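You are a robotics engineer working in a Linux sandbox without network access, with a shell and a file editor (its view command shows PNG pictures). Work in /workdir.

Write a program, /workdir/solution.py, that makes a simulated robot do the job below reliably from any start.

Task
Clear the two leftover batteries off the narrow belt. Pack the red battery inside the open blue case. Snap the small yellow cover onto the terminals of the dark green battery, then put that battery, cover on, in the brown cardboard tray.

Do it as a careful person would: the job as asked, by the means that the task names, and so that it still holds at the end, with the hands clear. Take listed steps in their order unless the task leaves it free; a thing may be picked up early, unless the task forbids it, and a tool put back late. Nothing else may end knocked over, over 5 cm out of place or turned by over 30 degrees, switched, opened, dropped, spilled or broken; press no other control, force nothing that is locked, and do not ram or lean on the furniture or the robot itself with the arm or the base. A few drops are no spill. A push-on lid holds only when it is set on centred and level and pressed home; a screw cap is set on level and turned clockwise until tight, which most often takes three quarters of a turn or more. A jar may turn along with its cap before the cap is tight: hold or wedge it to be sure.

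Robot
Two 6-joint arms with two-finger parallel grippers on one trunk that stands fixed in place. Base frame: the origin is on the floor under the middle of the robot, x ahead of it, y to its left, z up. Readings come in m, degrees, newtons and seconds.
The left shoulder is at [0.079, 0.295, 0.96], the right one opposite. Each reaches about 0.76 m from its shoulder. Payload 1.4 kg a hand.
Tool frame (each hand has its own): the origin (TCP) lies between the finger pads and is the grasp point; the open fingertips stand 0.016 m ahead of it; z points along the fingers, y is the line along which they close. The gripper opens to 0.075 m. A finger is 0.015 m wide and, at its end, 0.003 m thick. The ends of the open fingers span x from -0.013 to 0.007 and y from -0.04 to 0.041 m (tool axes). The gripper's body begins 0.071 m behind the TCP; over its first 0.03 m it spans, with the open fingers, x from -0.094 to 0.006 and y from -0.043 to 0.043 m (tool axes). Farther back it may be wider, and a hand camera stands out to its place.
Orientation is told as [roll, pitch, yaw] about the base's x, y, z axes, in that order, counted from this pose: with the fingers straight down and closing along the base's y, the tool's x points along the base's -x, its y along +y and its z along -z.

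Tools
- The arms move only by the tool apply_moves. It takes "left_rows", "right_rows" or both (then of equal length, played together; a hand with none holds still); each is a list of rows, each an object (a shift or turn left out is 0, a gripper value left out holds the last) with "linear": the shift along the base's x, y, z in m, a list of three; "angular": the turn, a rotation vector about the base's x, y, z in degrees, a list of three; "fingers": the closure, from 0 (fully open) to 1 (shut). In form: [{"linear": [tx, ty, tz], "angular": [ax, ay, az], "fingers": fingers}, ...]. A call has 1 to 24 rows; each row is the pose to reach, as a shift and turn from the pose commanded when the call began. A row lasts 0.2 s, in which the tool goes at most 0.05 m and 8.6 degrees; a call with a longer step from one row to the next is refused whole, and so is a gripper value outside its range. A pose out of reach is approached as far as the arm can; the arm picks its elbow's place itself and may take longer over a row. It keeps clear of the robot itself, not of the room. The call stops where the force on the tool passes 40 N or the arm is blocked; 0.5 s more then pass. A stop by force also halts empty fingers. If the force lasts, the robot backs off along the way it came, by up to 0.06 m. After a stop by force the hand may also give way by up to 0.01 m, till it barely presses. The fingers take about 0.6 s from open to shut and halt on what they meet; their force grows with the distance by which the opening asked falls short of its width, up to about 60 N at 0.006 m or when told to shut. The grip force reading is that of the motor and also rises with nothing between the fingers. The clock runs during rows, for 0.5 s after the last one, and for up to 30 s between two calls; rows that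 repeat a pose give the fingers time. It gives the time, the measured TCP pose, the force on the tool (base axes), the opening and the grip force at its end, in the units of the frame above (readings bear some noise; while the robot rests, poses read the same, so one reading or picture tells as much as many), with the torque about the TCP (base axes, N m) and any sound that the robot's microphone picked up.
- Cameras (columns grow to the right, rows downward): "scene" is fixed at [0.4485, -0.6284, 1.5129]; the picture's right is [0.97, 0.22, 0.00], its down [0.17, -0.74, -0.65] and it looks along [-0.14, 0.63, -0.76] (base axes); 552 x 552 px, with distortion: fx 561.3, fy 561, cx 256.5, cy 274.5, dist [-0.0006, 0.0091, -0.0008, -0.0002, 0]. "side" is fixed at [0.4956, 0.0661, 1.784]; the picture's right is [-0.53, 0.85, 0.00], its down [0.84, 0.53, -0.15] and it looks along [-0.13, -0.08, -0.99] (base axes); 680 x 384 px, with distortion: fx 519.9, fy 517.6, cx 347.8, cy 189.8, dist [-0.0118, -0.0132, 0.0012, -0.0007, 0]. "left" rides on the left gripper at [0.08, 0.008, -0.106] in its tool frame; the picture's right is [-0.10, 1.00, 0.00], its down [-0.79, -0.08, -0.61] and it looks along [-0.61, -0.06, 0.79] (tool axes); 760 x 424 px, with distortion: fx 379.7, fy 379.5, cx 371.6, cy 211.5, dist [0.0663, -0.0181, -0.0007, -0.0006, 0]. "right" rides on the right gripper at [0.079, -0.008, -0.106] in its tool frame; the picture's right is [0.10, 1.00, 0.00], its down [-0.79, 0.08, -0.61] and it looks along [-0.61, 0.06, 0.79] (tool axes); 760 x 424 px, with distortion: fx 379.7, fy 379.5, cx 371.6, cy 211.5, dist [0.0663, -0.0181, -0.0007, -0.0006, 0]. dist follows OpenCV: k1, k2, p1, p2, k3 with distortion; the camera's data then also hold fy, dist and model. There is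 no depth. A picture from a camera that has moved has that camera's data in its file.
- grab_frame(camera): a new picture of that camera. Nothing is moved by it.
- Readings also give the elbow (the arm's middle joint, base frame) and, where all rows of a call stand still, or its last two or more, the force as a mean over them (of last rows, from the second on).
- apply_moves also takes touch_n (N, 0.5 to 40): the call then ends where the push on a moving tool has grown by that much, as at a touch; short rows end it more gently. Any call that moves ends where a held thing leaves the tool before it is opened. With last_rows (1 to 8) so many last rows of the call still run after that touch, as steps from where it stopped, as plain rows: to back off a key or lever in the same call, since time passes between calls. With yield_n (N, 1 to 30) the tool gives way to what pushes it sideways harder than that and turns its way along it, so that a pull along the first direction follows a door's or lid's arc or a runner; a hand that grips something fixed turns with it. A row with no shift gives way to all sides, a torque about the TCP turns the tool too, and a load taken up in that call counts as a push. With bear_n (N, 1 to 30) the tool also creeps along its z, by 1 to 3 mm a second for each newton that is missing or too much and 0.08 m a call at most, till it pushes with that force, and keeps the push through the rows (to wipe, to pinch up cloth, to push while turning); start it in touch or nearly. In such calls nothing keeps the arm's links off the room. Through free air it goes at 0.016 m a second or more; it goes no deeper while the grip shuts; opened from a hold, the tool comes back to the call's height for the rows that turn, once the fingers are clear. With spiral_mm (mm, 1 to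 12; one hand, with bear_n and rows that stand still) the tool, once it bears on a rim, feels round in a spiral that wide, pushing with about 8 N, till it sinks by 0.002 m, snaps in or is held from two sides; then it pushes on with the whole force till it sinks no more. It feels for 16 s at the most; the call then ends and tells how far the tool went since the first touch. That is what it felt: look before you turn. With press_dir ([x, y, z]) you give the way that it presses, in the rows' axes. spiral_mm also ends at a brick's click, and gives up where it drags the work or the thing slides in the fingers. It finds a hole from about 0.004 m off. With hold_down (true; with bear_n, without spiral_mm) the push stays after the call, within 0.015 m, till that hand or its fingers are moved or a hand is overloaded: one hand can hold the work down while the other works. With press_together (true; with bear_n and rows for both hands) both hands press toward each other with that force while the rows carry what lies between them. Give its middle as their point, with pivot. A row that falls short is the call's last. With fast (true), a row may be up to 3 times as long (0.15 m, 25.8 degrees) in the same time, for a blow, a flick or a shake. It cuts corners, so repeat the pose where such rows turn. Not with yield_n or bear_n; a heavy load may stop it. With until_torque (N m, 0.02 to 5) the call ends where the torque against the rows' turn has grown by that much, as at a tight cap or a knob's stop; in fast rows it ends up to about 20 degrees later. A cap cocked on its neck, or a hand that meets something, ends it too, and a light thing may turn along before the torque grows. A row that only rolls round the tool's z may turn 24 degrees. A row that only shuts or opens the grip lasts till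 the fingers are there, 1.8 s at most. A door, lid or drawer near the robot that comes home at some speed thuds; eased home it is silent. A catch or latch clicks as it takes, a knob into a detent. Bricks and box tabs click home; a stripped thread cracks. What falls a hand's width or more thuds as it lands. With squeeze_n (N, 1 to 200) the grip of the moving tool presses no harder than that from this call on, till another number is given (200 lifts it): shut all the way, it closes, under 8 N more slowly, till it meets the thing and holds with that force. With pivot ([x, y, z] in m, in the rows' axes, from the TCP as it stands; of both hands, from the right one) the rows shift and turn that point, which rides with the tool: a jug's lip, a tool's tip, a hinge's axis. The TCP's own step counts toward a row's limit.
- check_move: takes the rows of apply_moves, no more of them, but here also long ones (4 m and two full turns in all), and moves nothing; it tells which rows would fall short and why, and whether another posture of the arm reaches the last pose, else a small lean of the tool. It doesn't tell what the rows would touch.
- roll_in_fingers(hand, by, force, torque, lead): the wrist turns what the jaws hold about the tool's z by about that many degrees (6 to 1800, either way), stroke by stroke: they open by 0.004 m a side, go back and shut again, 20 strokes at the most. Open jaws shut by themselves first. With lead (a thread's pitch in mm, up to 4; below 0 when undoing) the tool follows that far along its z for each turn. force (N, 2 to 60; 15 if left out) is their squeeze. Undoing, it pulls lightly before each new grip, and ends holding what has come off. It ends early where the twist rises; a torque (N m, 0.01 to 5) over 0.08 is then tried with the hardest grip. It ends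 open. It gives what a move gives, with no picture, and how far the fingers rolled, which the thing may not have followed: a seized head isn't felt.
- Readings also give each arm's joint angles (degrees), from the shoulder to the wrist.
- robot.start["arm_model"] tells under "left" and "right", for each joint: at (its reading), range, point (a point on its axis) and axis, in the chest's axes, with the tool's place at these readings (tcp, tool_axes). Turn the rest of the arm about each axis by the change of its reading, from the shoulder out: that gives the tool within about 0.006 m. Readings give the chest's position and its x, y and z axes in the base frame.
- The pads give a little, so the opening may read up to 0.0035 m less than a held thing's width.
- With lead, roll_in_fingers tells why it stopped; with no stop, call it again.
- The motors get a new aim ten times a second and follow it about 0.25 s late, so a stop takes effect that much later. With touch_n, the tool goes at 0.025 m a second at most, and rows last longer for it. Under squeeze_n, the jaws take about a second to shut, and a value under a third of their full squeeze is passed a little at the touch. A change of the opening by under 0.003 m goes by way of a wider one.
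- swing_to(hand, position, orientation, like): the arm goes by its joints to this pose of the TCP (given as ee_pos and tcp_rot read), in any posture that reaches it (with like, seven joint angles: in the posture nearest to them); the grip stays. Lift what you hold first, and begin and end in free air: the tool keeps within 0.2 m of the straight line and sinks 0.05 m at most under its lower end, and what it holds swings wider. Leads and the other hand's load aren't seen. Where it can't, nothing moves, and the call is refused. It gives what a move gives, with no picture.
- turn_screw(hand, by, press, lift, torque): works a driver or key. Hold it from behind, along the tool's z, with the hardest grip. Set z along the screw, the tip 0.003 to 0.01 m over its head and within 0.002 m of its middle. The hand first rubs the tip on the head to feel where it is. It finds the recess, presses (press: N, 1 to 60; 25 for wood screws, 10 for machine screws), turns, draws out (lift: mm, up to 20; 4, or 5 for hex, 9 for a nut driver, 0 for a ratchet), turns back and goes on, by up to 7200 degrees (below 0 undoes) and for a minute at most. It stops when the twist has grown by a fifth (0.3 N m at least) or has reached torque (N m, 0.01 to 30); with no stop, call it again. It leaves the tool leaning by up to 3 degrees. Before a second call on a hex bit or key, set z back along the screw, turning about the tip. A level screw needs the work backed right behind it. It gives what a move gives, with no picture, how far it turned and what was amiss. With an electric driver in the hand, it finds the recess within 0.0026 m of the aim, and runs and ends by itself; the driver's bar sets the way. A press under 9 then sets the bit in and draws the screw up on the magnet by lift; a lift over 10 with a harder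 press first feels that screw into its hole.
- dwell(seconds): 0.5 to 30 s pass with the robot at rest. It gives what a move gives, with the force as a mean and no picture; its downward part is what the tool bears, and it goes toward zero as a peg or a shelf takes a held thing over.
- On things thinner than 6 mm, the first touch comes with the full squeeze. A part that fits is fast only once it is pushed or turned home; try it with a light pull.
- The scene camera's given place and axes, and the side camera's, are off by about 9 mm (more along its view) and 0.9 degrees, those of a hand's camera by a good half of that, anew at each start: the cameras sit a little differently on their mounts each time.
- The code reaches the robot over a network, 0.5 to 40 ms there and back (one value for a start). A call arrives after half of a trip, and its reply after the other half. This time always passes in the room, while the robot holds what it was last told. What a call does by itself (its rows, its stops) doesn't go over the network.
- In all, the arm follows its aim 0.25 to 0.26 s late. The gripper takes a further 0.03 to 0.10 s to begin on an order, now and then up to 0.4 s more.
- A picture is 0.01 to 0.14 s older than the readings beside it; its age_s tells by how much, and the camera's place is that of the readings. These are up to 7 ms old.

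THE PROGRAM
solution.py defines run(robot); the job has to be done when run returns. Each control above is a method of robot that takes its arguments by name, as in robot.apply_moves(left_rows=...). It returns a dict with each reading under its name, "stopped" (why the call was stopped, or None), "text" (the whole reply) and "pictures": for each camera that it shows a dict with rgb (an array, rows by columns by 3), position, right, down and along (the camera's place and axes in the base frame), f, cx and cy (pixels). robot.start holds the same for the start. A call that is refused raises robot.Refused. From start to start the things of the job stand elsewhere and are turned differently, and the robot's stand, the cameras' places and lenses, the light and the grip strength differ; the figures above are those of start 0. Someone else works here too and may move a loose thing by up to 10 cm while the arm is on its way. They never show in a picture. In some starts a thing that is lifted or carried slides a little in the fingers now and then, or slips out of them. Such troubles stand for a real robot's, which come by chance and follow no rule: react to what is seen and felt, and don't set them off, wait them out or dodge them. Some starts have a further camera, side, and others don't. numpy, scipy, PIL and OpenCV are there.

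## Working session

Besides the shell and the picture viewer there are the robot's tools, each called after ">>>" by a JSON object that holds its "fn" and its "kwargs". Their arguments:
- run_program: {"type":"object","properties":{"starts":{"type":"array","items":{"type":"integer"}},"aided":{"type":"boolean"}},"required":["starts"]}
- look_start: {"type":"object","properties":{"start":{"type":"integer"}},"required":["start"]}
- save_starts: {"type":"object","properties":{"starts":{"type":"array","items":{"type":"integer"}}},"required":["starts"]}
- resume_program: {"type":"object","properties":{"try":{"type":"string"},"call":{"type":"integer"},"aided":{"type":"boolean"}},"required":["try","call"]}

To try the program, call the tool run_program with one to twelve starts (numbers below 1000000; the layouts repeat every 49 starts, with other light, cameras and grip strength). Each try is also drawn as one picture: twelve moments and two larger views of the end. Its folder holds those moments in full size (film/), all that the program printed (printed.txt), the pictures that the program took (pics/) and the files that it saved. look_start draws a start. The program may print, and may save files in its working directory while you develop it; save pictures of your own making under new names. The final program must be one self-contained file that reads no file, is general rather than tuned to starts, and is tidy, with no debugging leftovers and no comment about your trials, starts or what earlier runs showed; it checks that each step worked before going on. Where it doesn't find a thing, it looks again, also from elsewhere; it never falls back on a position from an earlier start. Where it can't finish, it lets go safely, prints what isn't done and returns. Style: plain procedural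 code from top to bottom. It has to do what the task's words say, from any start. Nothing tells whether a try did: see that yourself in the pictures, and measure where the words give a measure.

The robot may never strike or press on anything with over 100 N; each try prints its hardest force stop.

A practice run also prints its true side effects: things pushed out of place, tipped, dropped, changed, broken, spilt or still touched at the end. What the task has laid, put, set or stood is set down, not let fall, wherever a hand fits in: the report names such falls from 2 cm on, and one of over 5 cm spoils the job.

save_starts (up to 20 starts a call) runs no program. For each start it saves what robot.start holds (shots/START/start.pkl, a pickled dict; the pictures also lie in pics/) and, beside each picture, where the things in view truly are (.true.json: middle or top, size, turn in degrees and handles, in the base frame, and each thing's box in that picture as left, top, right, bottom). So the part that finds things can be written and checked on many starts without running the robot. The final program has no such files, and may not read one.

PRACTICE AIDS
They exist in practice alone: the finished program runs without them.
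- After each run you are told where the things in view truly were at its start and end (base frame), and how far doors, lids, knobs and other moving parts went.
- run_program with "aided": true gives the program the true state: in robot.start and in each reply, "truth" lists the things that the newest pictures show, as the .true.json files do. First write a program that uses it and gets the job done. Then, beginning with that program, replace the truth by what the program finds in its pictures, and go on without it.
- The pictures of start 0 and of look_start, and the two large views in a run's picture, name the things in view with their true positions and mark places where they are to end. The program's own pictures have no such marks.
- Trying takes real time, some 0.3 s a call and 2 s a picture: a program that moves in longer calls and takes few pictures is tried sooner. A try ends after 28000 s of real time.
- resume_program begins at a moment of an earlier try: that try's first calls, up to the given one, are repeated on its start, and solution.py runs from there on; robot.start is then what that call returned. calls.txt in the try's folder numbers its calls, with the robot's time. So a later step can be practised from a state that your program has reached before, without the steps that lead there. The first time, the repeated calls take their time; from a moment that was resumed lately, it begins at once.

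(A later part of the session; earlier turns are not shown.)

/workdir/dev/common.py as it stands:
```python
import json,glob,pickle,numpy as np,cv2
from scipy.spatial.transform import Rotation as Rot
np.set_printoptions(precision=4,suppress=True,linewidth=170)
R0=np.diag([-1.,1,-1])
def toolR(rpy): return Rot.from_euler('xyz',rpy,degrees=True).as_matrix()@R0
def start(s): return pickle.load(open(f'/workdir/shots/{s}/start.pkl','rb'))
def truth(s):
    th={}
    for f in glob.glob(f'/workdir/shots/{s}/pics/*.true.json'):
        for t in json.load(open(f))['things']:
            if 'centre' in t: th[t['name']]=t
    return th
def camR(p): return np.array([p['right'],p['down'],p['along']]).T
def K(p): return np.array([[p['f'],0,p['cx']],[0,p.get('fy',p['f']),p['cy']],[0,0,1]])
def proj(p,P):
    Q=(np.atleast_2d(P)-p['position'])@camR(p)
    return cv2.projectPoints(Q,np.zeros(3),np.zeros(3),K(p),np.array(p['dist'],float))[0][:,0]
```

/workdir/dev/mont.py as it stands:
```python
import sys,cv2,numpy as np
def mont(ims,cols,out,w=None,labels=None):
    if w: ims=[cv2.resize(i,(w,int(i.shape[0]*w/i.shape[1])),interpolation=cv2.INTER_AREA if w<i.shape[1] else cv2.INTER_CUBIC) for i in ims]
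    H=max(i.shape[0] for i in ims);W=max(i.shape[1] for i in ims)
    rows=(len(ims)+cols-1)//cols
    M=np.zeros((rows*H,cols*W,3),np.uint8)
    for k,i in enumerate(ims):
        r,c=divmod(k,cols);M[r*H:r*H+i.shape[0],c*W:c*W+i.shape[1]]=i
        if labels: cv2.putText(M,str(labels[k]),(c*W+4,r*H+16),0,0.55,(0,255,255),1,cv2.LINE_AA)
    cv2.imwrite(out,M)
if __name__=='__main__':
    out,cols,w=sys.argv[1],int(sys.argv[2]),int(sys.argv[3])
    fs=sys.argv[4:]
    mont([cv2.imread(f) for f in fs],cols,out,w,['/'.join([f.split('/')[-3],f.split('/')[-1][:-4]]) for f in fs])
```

View /workdir/dev/m.png

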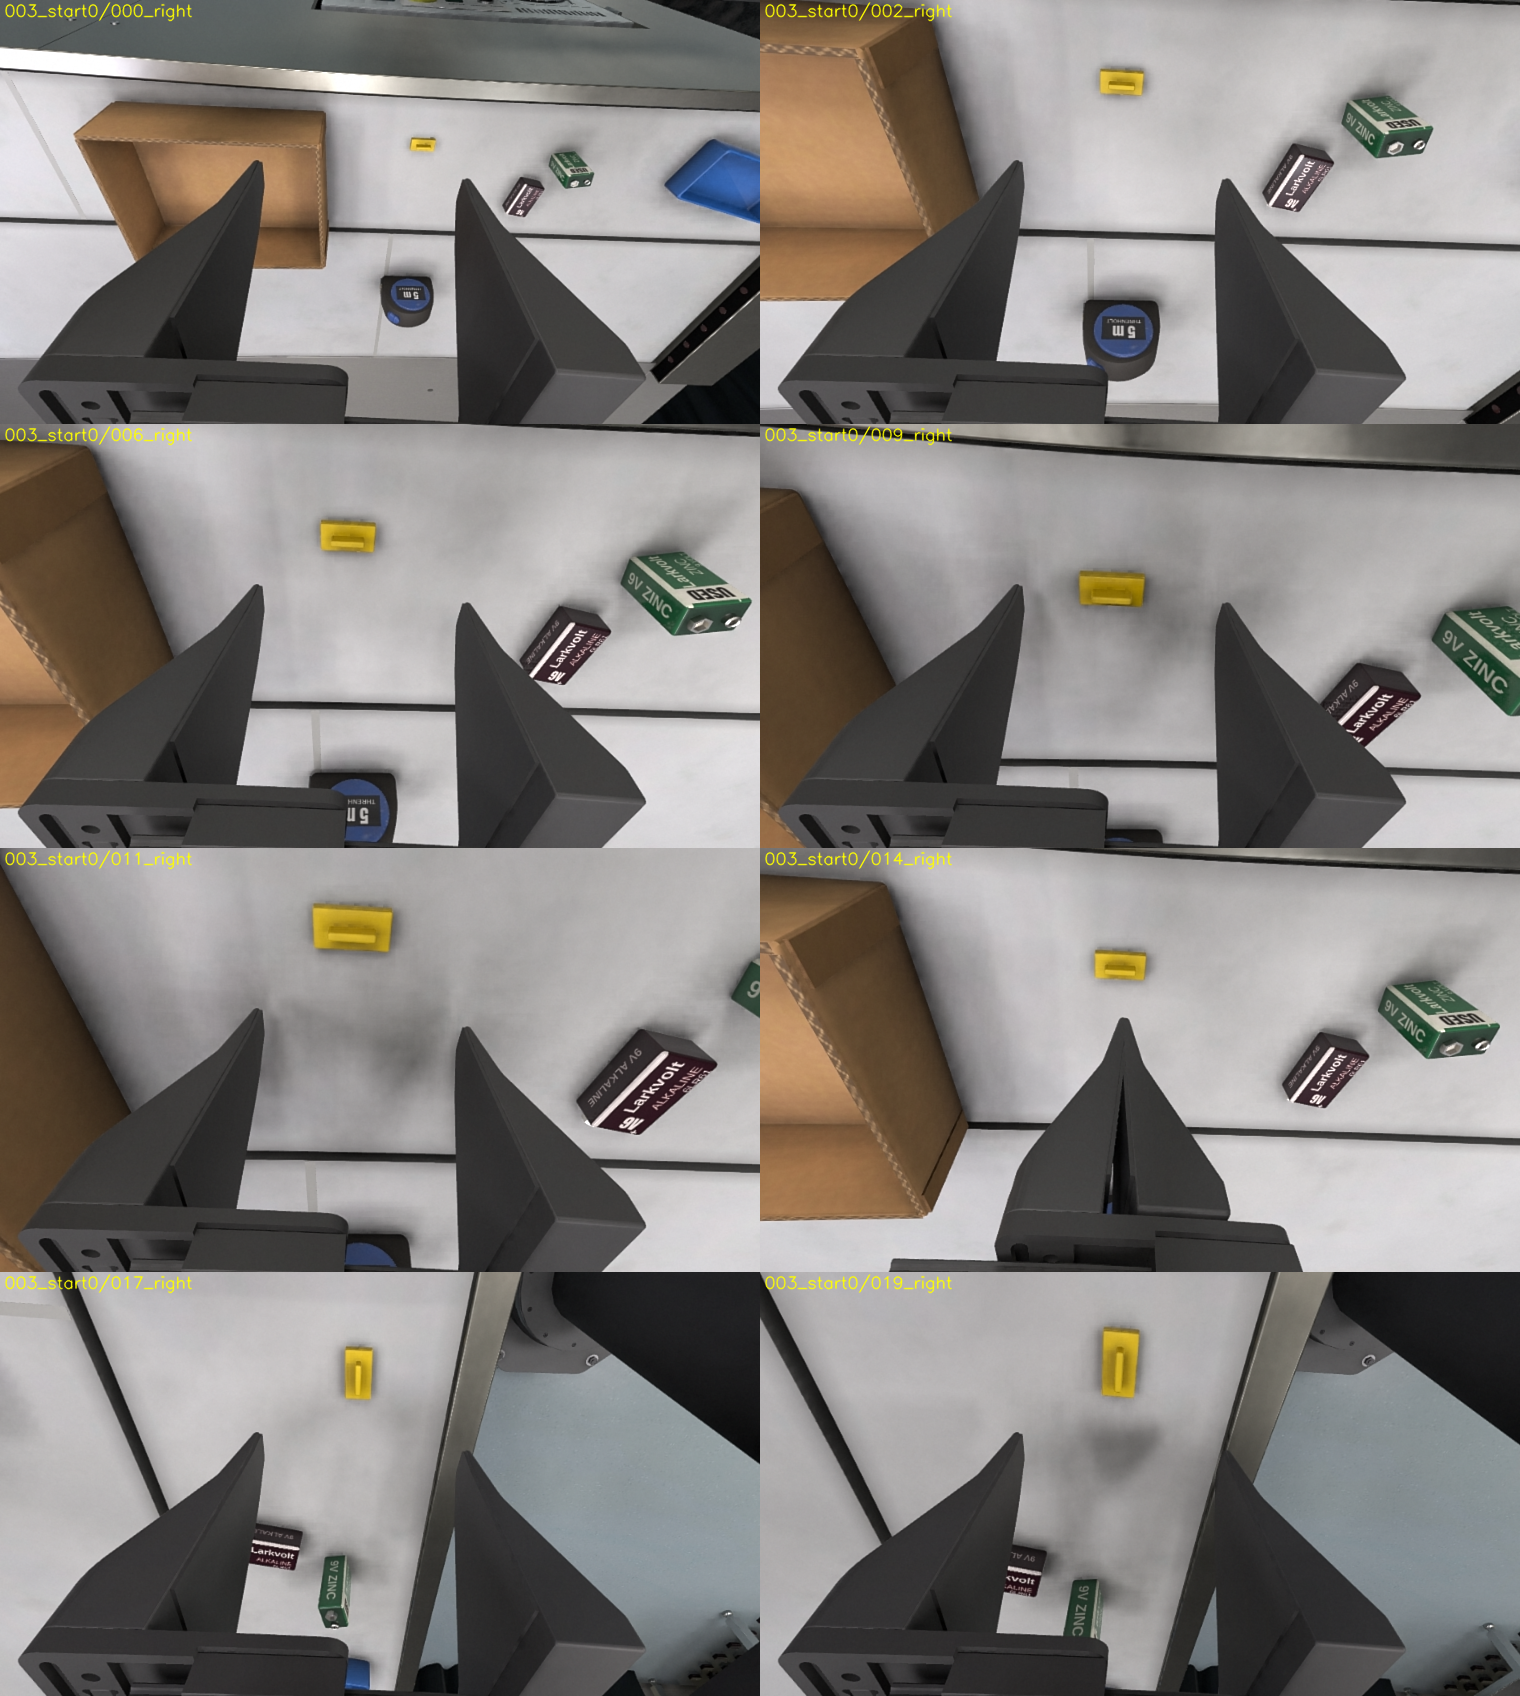

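View /workdir/runs/003_start0/film.png

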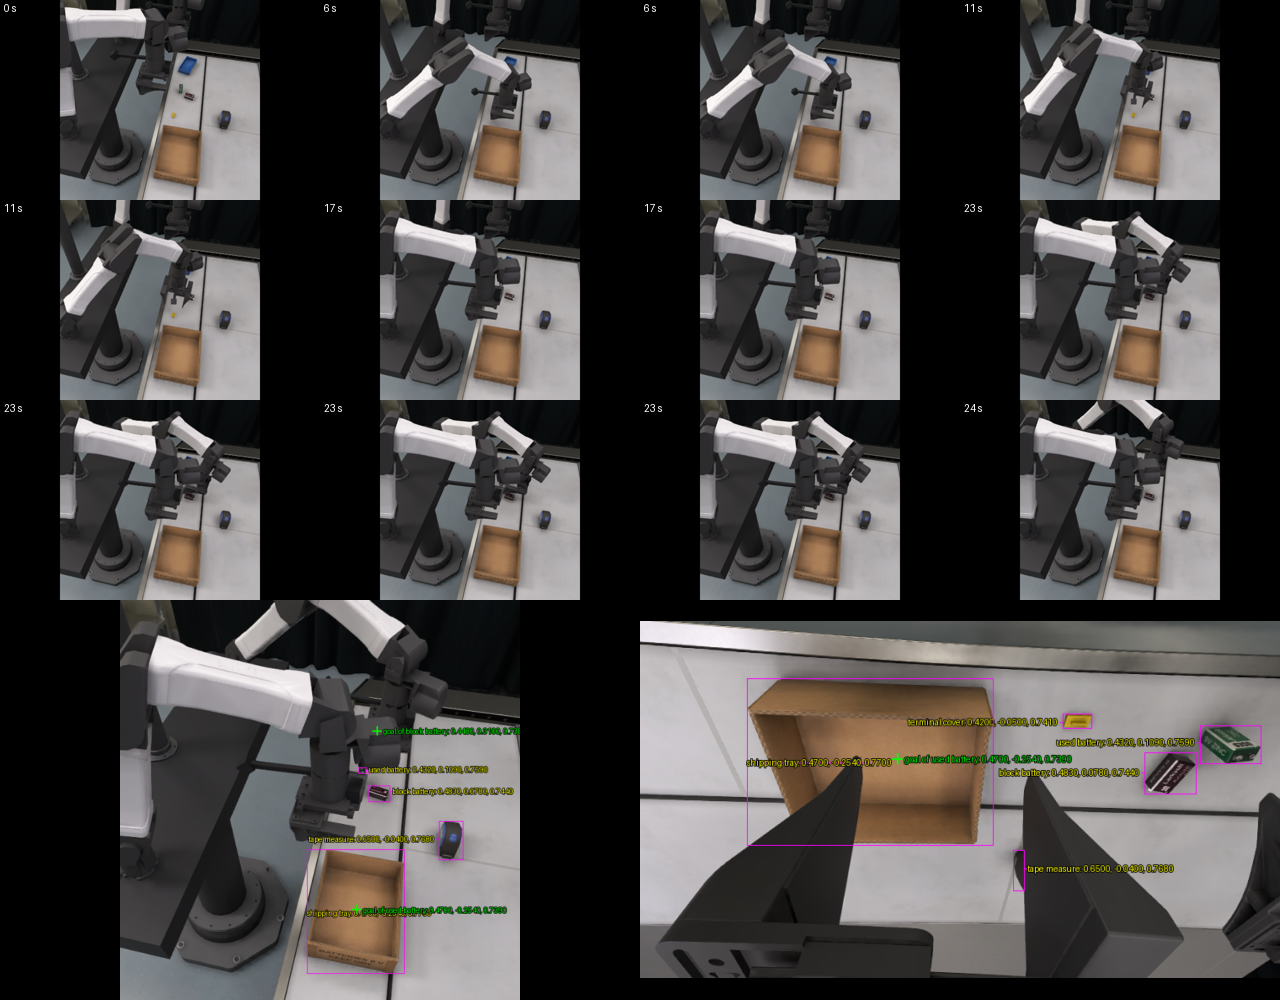

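```bash
cd /workdir && python3 - <<'E'
import sys; sys.path.insert(0,'dev')
from common import *
from mont import mont
d='runs/003_start0/pics/'
def crop(f,x,y,r=55,z=6):
    im=cv2.imread(d+f);return cv2.resize(im[max(0,y-r):y+r,x-r:x+r],None,fx=z,fy=z,interpolation=cv2.INTER_CUBIC)
mont([crop('011_right.png',352,80),crop('019_right.png',360,90),crop('009_right.png',352,165),crop('006_right.png',700,180)],2,'dev/m.png')
E
python3 dev/mont.py dev/m2.png 2 760 runs/003_start0/pics/0[23]*_left.png runs/003_start0/pics/03*_s*.png
```

```text
(no output)
```

View /workdir/dev/m.png

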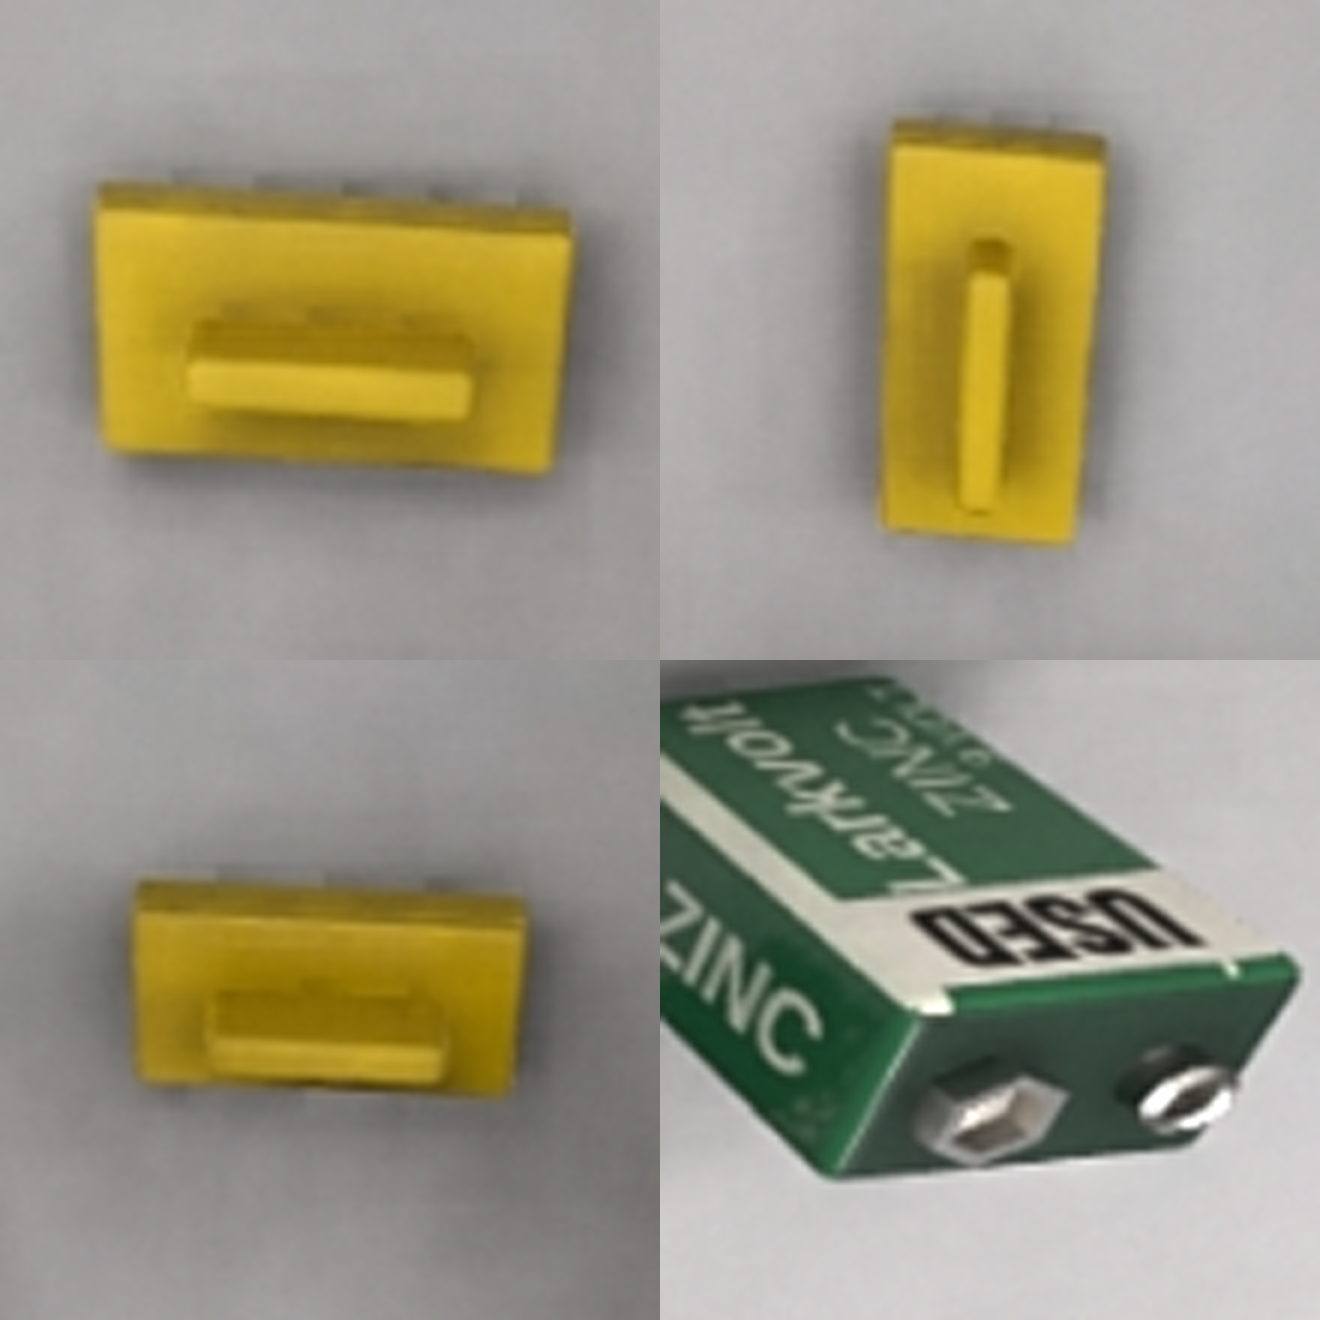

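View /workdir/dev/m2.png

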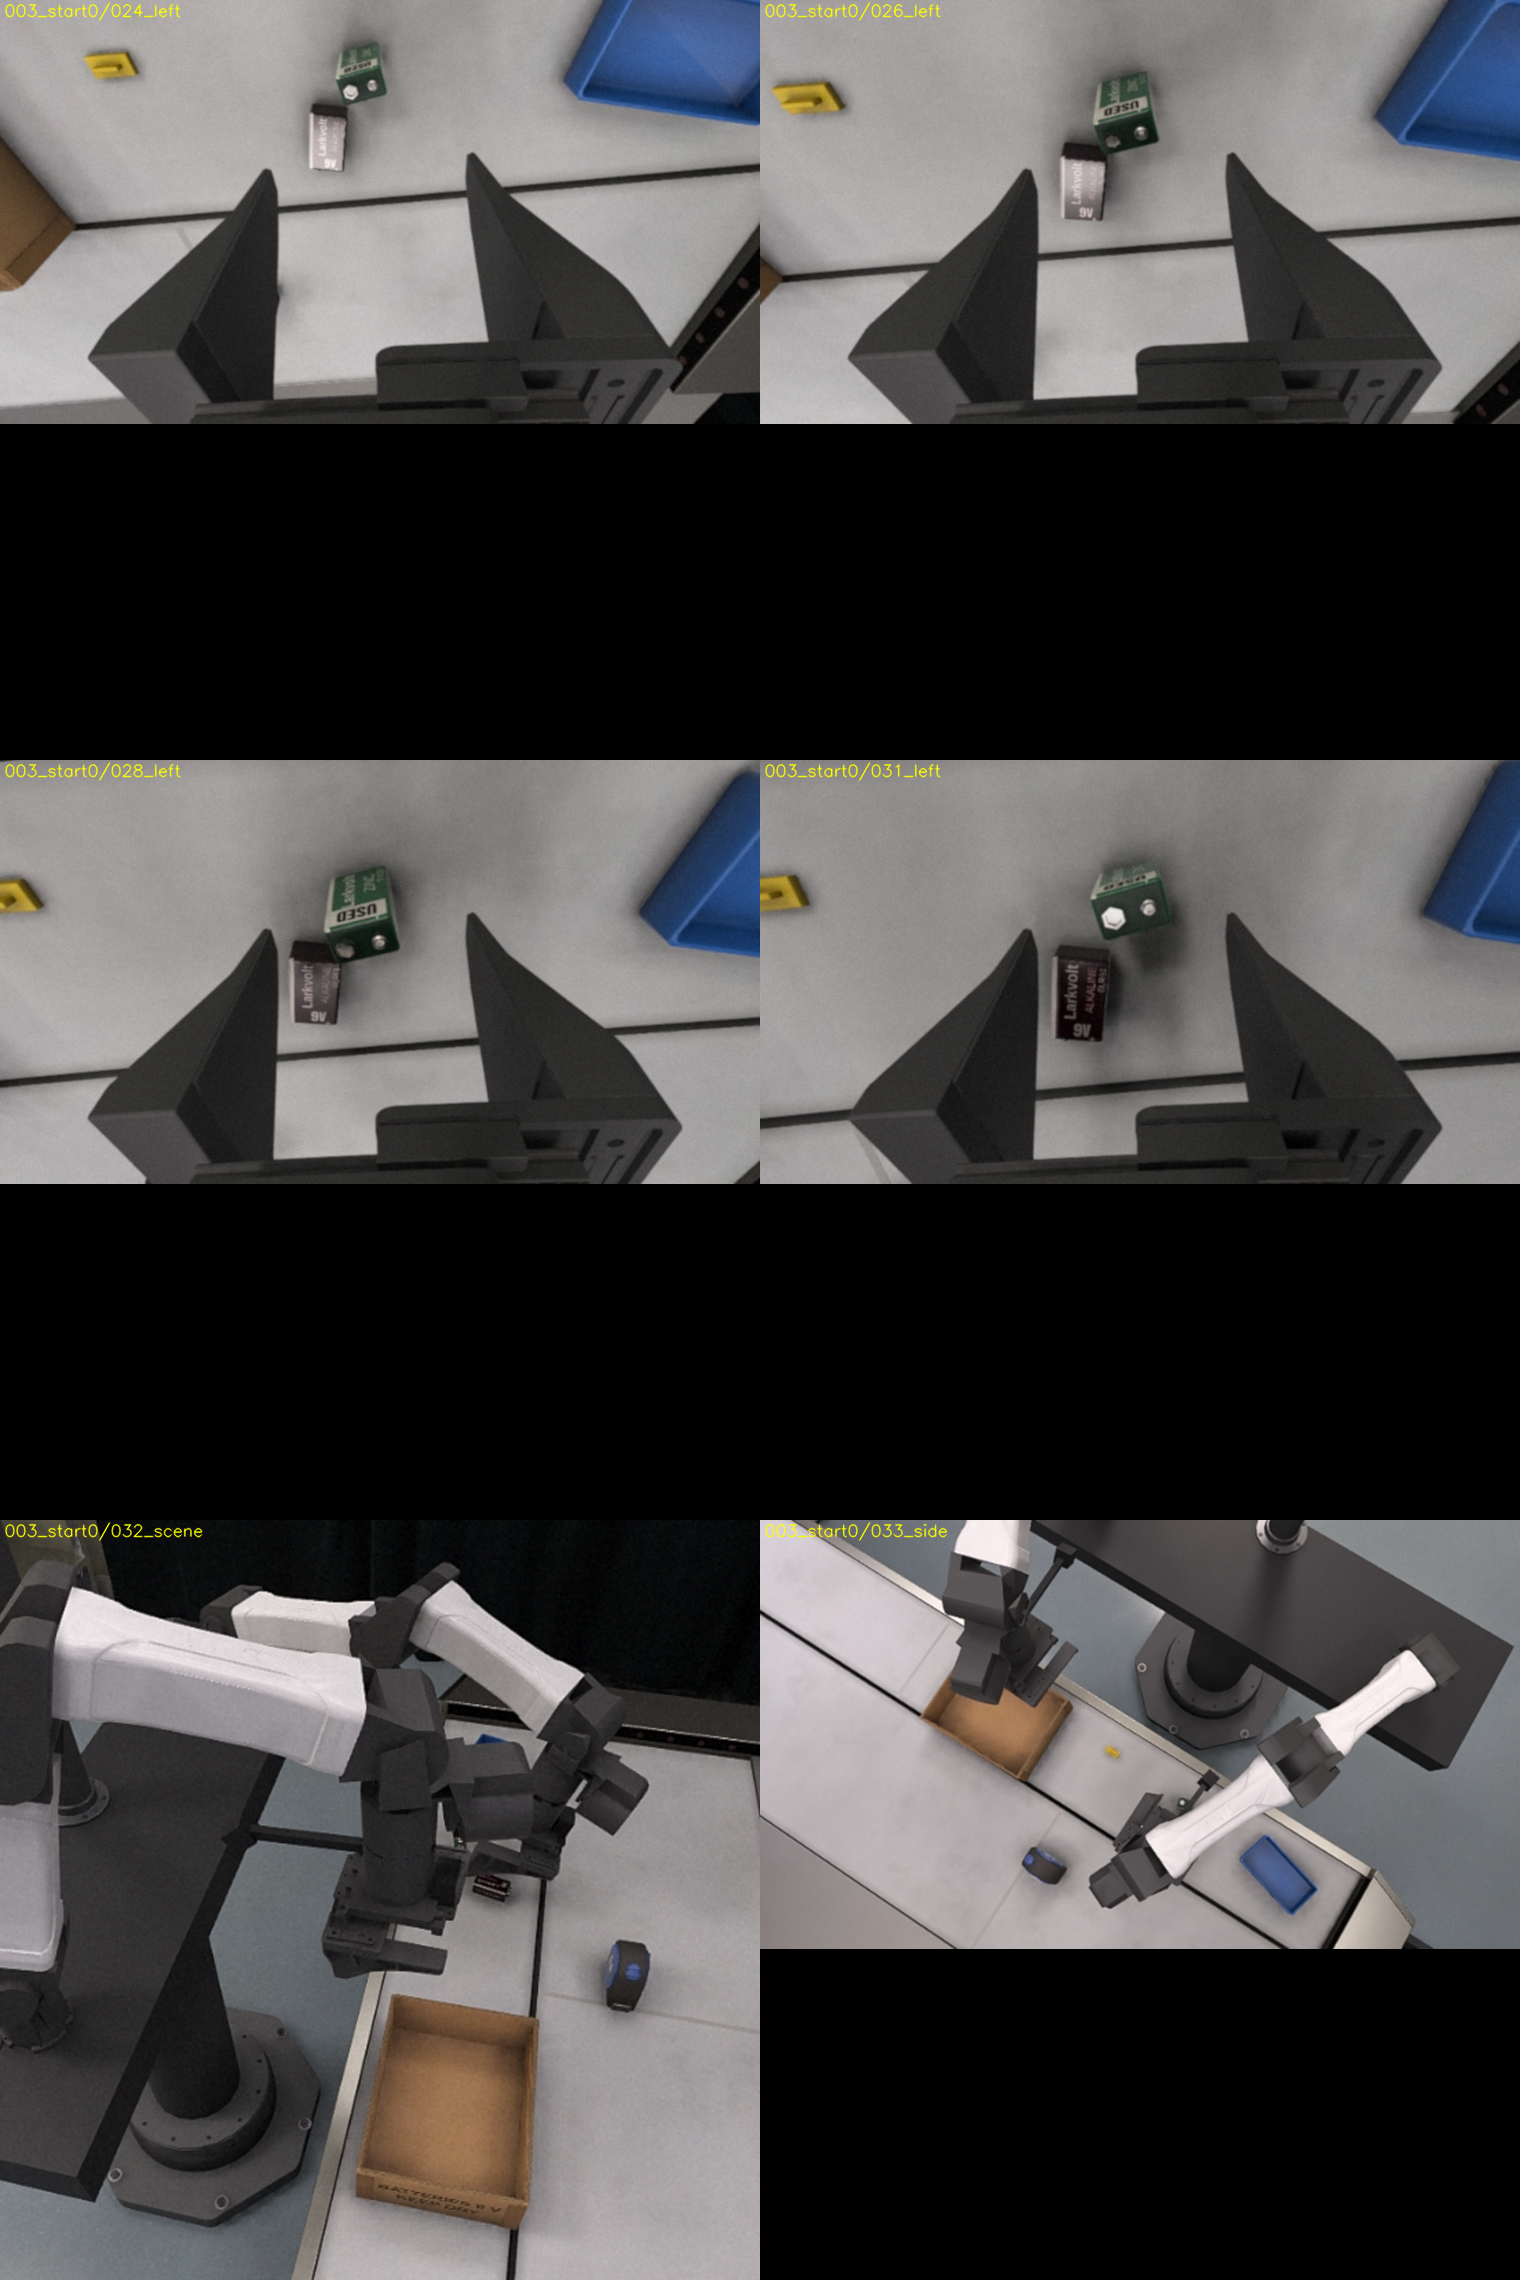

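```bash
cd /workdir && cat > dev/h0.py <<'E'
import pickle, time
import numpy as np
from scipy.spatial.transform import Rotation as Rot
R0=np.diag([-1.,1,-1])
def toolR(rpy): return Rot.from_euler('xyz',rpy,degrees=True).as_matrix()@R0
LOG=[];S={}
def keep(r,tag=None):
    S['r']=r
    LOG.append(('move',tag,{k:v for k,v in r.items() if k not in('pictures','truth')}))
def init(robot):
    S['robot']=robot;keep(robot.start)
    for h in('left','right'): S['cmd'+h]=(np.array(robot.start[h+'_ee_pos']),toolR(robot.start[h+'_tcp_rot']))
def go(h,p,rpy,f=None,step=0.03,hold=0,quiet=False,**kw):
    p0,Rc=S['cmd'+h]
    R=toolR(rpy) if np.size(rpy)==3 else rpy
    d=np.array(p)-p0
    w=Rot.from_matrix(R@Rc.T).as_rotvec(degrees=True)
    n=int(min(24-hold,max(1,np.ceil(np.linalg.norm(d)/step),np.ceil(np.linalg.norm(w)/8))))
    rows=[dict(linear=list(d*(i+1)/n),angular=list(w*(i+1)/n)) for i in range(n)]
    rows+=[dict(rows[-1]) for _ in range(hold)]
    if f is not None:
        for x in rows: x['fingers']=f
    r=S['robot'].apply_moves(**{h+'_rows':rows},**kw)
    S['cmd'+h]=(np.array(p,float),R)
    keep(r,(h,np.array(p,float),R))
    if not quiet: print(h,np.round(p,4),np.round(rpy,1) if np.size(rpy)==3 else '','->',r[h+'_ee_pos'],r[h+'_tcp_rot'],r[h+'_ft_force'],r[h+'_opening'],r['stopped'],r.get('sound'))
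    return r
def pic(c):
    r=S['robot'].grab_frame(camera=c)
    LOG.append(('pic',c,dict(r['pictures'][c]),{k:v for k,v in S['r'].items() if k not in('pictures','truth')},r.get('truth')))
    return r
def done(): pickle.dump(LOG,open('log.pkl','wb'))
E
cat dev/h0.py - > solution.py <<'E'
def run(robot):
    init(robot)
    T={t['name']:t for t in robot.start['truth'] if 'centre' in t}
    c=np.array(T['terminal cover']['centre']);g=np.array(T['used battery']['centre'])
    rng=np.random.default_rng(1)
    for h,o,sg in(('right','left',1),('left','right',-1)):
        go(o,[.3,.36*sg,.98],[0,0,0],quiet=True)
        for i in range(26):
            u=rng.uniform(-.2,1.2)
            m=c*u+g*(1-u)+[rng.uniform(-.03,.05),0,0]
            m[2]=rng.uniform(.835,.92)
            yaw=rng.uniform(-70,130)*sg if i>5 else 0
            tl=rng.uniform(-15,15,2) if i>17 else [0,0]
            R=Rot.from_rotvec([*tl,0],degrees=True).as_matrix()@toolR([0,0,yaw])
            r=go(h,m,R,hold=2,quiet=True)
            if r['stopped']: print(r['text'])
            pic(h)
        go(h,[.35,-.2*sg,.95],[0,0,0],quiet=True)
    done()
E
```

```text
(no output)
```

>>> {"fn": "run_program", "kwargs": {"starts": [0,1,12,17], "aided": true}}

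```text
start 0: the program ran to its end; ended at 125 s after 108 calls; force stops 0; side effects: none; picture: runs/004_start0/film.png
truly, at the start (base frame, m): block battery middle [0.483, 0.078, 0.744], turned 78.0 degrees; blue battery case top [0.448, 0.31, 0.738], turned 75.0 degrees; used battery middle [0.432, 0.109, 0.759], turned 100.0 degrees; shipping tray top [0.47, -0.254, 0.739], turned -89.0 degrees; terminal cover middle [0.42, -0.05, 0.741], turned -90.0 degrees; battery case middle [0.448, 0.31, 0.748], turned 75.0 degrees; shipping tray middle [0.47, -0.254, 0.77], turned -89.0 degrees; tape measure middle [0.65, -0.04, 0.768], turned -90.0 degrees
truly, at the end (base frame, m): block battery middle [0.483, 0.078, 0.744], turned 78.0 degrees; blue battery case top [0.448, 0.31, 0.738], turned 75.0 degrees; used battery middle [0.432, 0.109, 0.759], turned 100.0 degrees; shipping tray top [0.47, -0.254, 0.739], turned -89.0 degrees; battery case middle [0.448, 0.31, 0.748], turned 75.0 degrees; shipping tray middle [0.47, -0.254, 0.77], turned -89.0 degrees; terminal cover middle [0.42, -0.05, 0.741], turned -90.0 degrees
truly, parts that move: infeed start button slides from 0 (shut) to 3 (open) mm: -0 at the start, -0 to -0 on the way, -0 at the end; infeed mode selector turns from -35 (shut) to 35 (open) degrees: -35 at the start, -35 to -35 on the way, -35 at the end; infeed emergency stop slides from 0 (shut) to 6 (open) mm: 0 at the start, 0 to 0 on the way, 0 at the end

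start 1: the program ran to its end; ended at 124 s after 108 calls; force stops 0; side effects: none; picture: runs/004_start1/film.png
truly, at the start (base frame, m): block battery middle [0.459, 0.109, 0.744], turned -84.0 degrees; blue battery case top [0.479, 0.252, 0.738], turned -80.0 degrees; used battery middle [0.463, 0.026, 0.759], turned -53.0 degrees; shipping tray top [0.512, -0.223, 0.74], turned 0.0 degrees; terminal cover middle [0.47, -0.1, 0.741], turned -90.0 degrees; battery case middle [0.479, 0.252, 0.748], turned -80.0 degrees; shipping tray middle [0.512, -0.223, 0.771], turned 0.0 degrees
truly, at the end (base frame, m): block battery middle [0.459, 0.109, 0.744], turned -84.0 degrees; blue battery case top [0.479, 0.252, 0.738], turned -80.0 degrees; used battery middle [0.463, 0.026, 0.759], turned -53.0 degrees; shipping tray top [0.512, -0.223, 0.74], turned 0.0 degrees; battery case middle [0.479, 0.252, 0.748], turned -80.0 degrees; shipping tray middle [0.512, -0.223, 0.771], turned 0.0 degrees; terminal cover middle [0.47, -0.1, 0.741], turned -90.0 degrees
truly, parts that move: infeed mode selector turns from -35 (shut) to 35 (open) degrees: -35 at the start, -35 to -35 on the way, -35 at the end; infeed start button slides from 0 (shut) to 3 (open) mm: -0 at the start, -0 to -0 on the way, -0 at the end

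start 12: the program ran to its end; ended at 122 s after 108 calls; force stops 0; side effects: none; picture: runs/004_start12/film.png
truly, at the start (base frame, m): block battery middle [0.455, 0.011, 0.744], turned 85.0 degrees; blue battery case top [0.504, 0.301, 0.738], turned 42.0 degrees; used battery middle [0.517, -0.021, 0.759], turned 159.0 degrees; shipping tray top [0.503, -0.262, 0.74], turned 0.0 degrees; terminal cover middle [0.47, -0.1, 0.741], turned -90.0 degrees; shipping tray middle [0.503, -0.262, 0.771], turned 0.0 degrees; battery case middle [0.504, 0.301, 0.748], turned 42.0 degrees
truly, at the end (base frame, m): block battery middle [0.513, 0.038, 0.744], turned 88.0 degrees; blue battery case top [0.504, 0.301, 0.738], turned 42.0 degrees; used battery middle [0.517, -0.021, 0.759], turned 159.0 degrees; shipping tray top [0.503, -0.262, 0.74], turned 0.0 degrees; battery case middle [0.504, 0.301, 0.748], turned 42.0 degrees; shipping tray middle [0.503, -0.262, 0.771], turned 0.0 degrees; terminal cover middle [0.47, -0.1, 0.741], turned -90.0 degrees
truly, parts that move: infeed mode selector turns from -35 (shut) to 35 (open) degrees: -35 at the start, -35 to -35 on the way, -35 at the end; infeed start button slides from 0 (shut) to 3 (open) mm: -0 at the start, -0 to -0 on the way, -0 at the end; infeed emergency stop slides from 0 (shut) to 6 (open) mm: 0 at the start, 0 to 0 on the way, 0 at the end

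start 17: the program ran to its end; ended at 122 s after 108 calls; force stops 0; side effects: none; picture: runs/004_start17/film.png
truly, at the start (base frame, m): block battery middle [0.613, 0.078, 0.744], turned 87.0 degrees; blue battery case top [0.555, 0.287, 0.738], turned -63.0 degrees; used battery middle [0.523, 0.04, 0.759], turned -138.0 degrees; shipping tray top [0.556, -0.244, 0.74], turned 168.0 degrees; terminal cover middle [0.52, -0.05, 0.741], turned -90.0 degrees; battery case middle [0.555, 0.287, 0.748], turned -63.0 degrees; shipping tray middle [0.556, -0.244, 0.771], turned 168.0 degrees
truly, at the end (base frame, m): block battery middle [0.613, 0.078, 0.744], turned 87.0 degrees; blue battery case top [0.555, 0.287, 0.738], turned -63.0 degrees; used battery middle [0.523, 0.04, 0.759], turned -138.0 degrees; shipping tray top [0.556, -0.244, 0.74], turned 168.0 degrees; battery case middle [0.555, 0.287, 0.748], turned -63.0 degrees; shipping tray middle [0.556, -0.244, 0.771], turned 168.0 degrees
truly, parts that move: infeed mode selector turns from -35 (shut) to 35 (open) degrees: -35 at the start, -35 to -35 on the way, -35 at the end; infeed start button slides from 0 (shut) to 3 (open) mm: -0 at the start, -0 to -0 on the way, -0 at the end; infeed emergency stop slides from 0 (shut) to 6 (open) mm: 0 at the start, 0 to 0 on the way, 0 at the end
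```

```bash
ls /workdir/runs; df -h /workdir
```

```text
003_start0
004_start0
004_start1
004_start12
004_start17
Filesystem      Size  Used Avail Use% Mounted on
/dev/vda        252G  1.9G   80G   3% /
```

```bash
cd /workdir && cat >> dev/common.py <<'E'
def loadlog(d): return pickle.load(open(f'/workdir/runs/{d}/log.pkl','rb'))
def boxpts(c,size,yaw):
    a=np.radians(yaw);R=np.array([[np.cos(a),-np.sin(a),0],[np.sin(a),np.cos(a),0],[0,0,1]])
    return np.array([[x,y,z] for x in(-.5,.5) for y in(-.5,.5) for z in(-.5,.5)])*size@R.T+c
EDG=[(i,j) for i in range(8) for j in range(i) if bin(i^j).count('1')==1]
E
python3 - <<'E'
import sys; sys.path.insert(0,'dev')
from common import *
from mont import mont
ims=[]
for d in ['004_start1','004_start12','004_start17']:
    L=[x for x in loadlog(d) if x[0]=='pic']
    for x in [L[0],L[8],L[27],L[36]]:
        p=x[2];im=p['rgb'][:,:,::-1].copy()
        for t in x[4]:
            if 'centre' in t:
                P=boxpts(t['centre'],t['size'],t['yaw'])
                for i,j in EDG:
                    Q=np.linspace(P[i],P[j],12); Z=(Q-p['position'])@camR(p); ok=np.hypot(Z[:,0],Z[:,1])<1.3*Z[:,2]
                    if ok.sum()>1: cv2.polylines(im,[(proj(p,Q[ok])*16).astype(np.int32)],False,(0,0,255),1,cv2.LINE_AA,4)
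        ims.append(im)
mont(ims,2,'dev/m.png')
E
```

```text
(no output)
```

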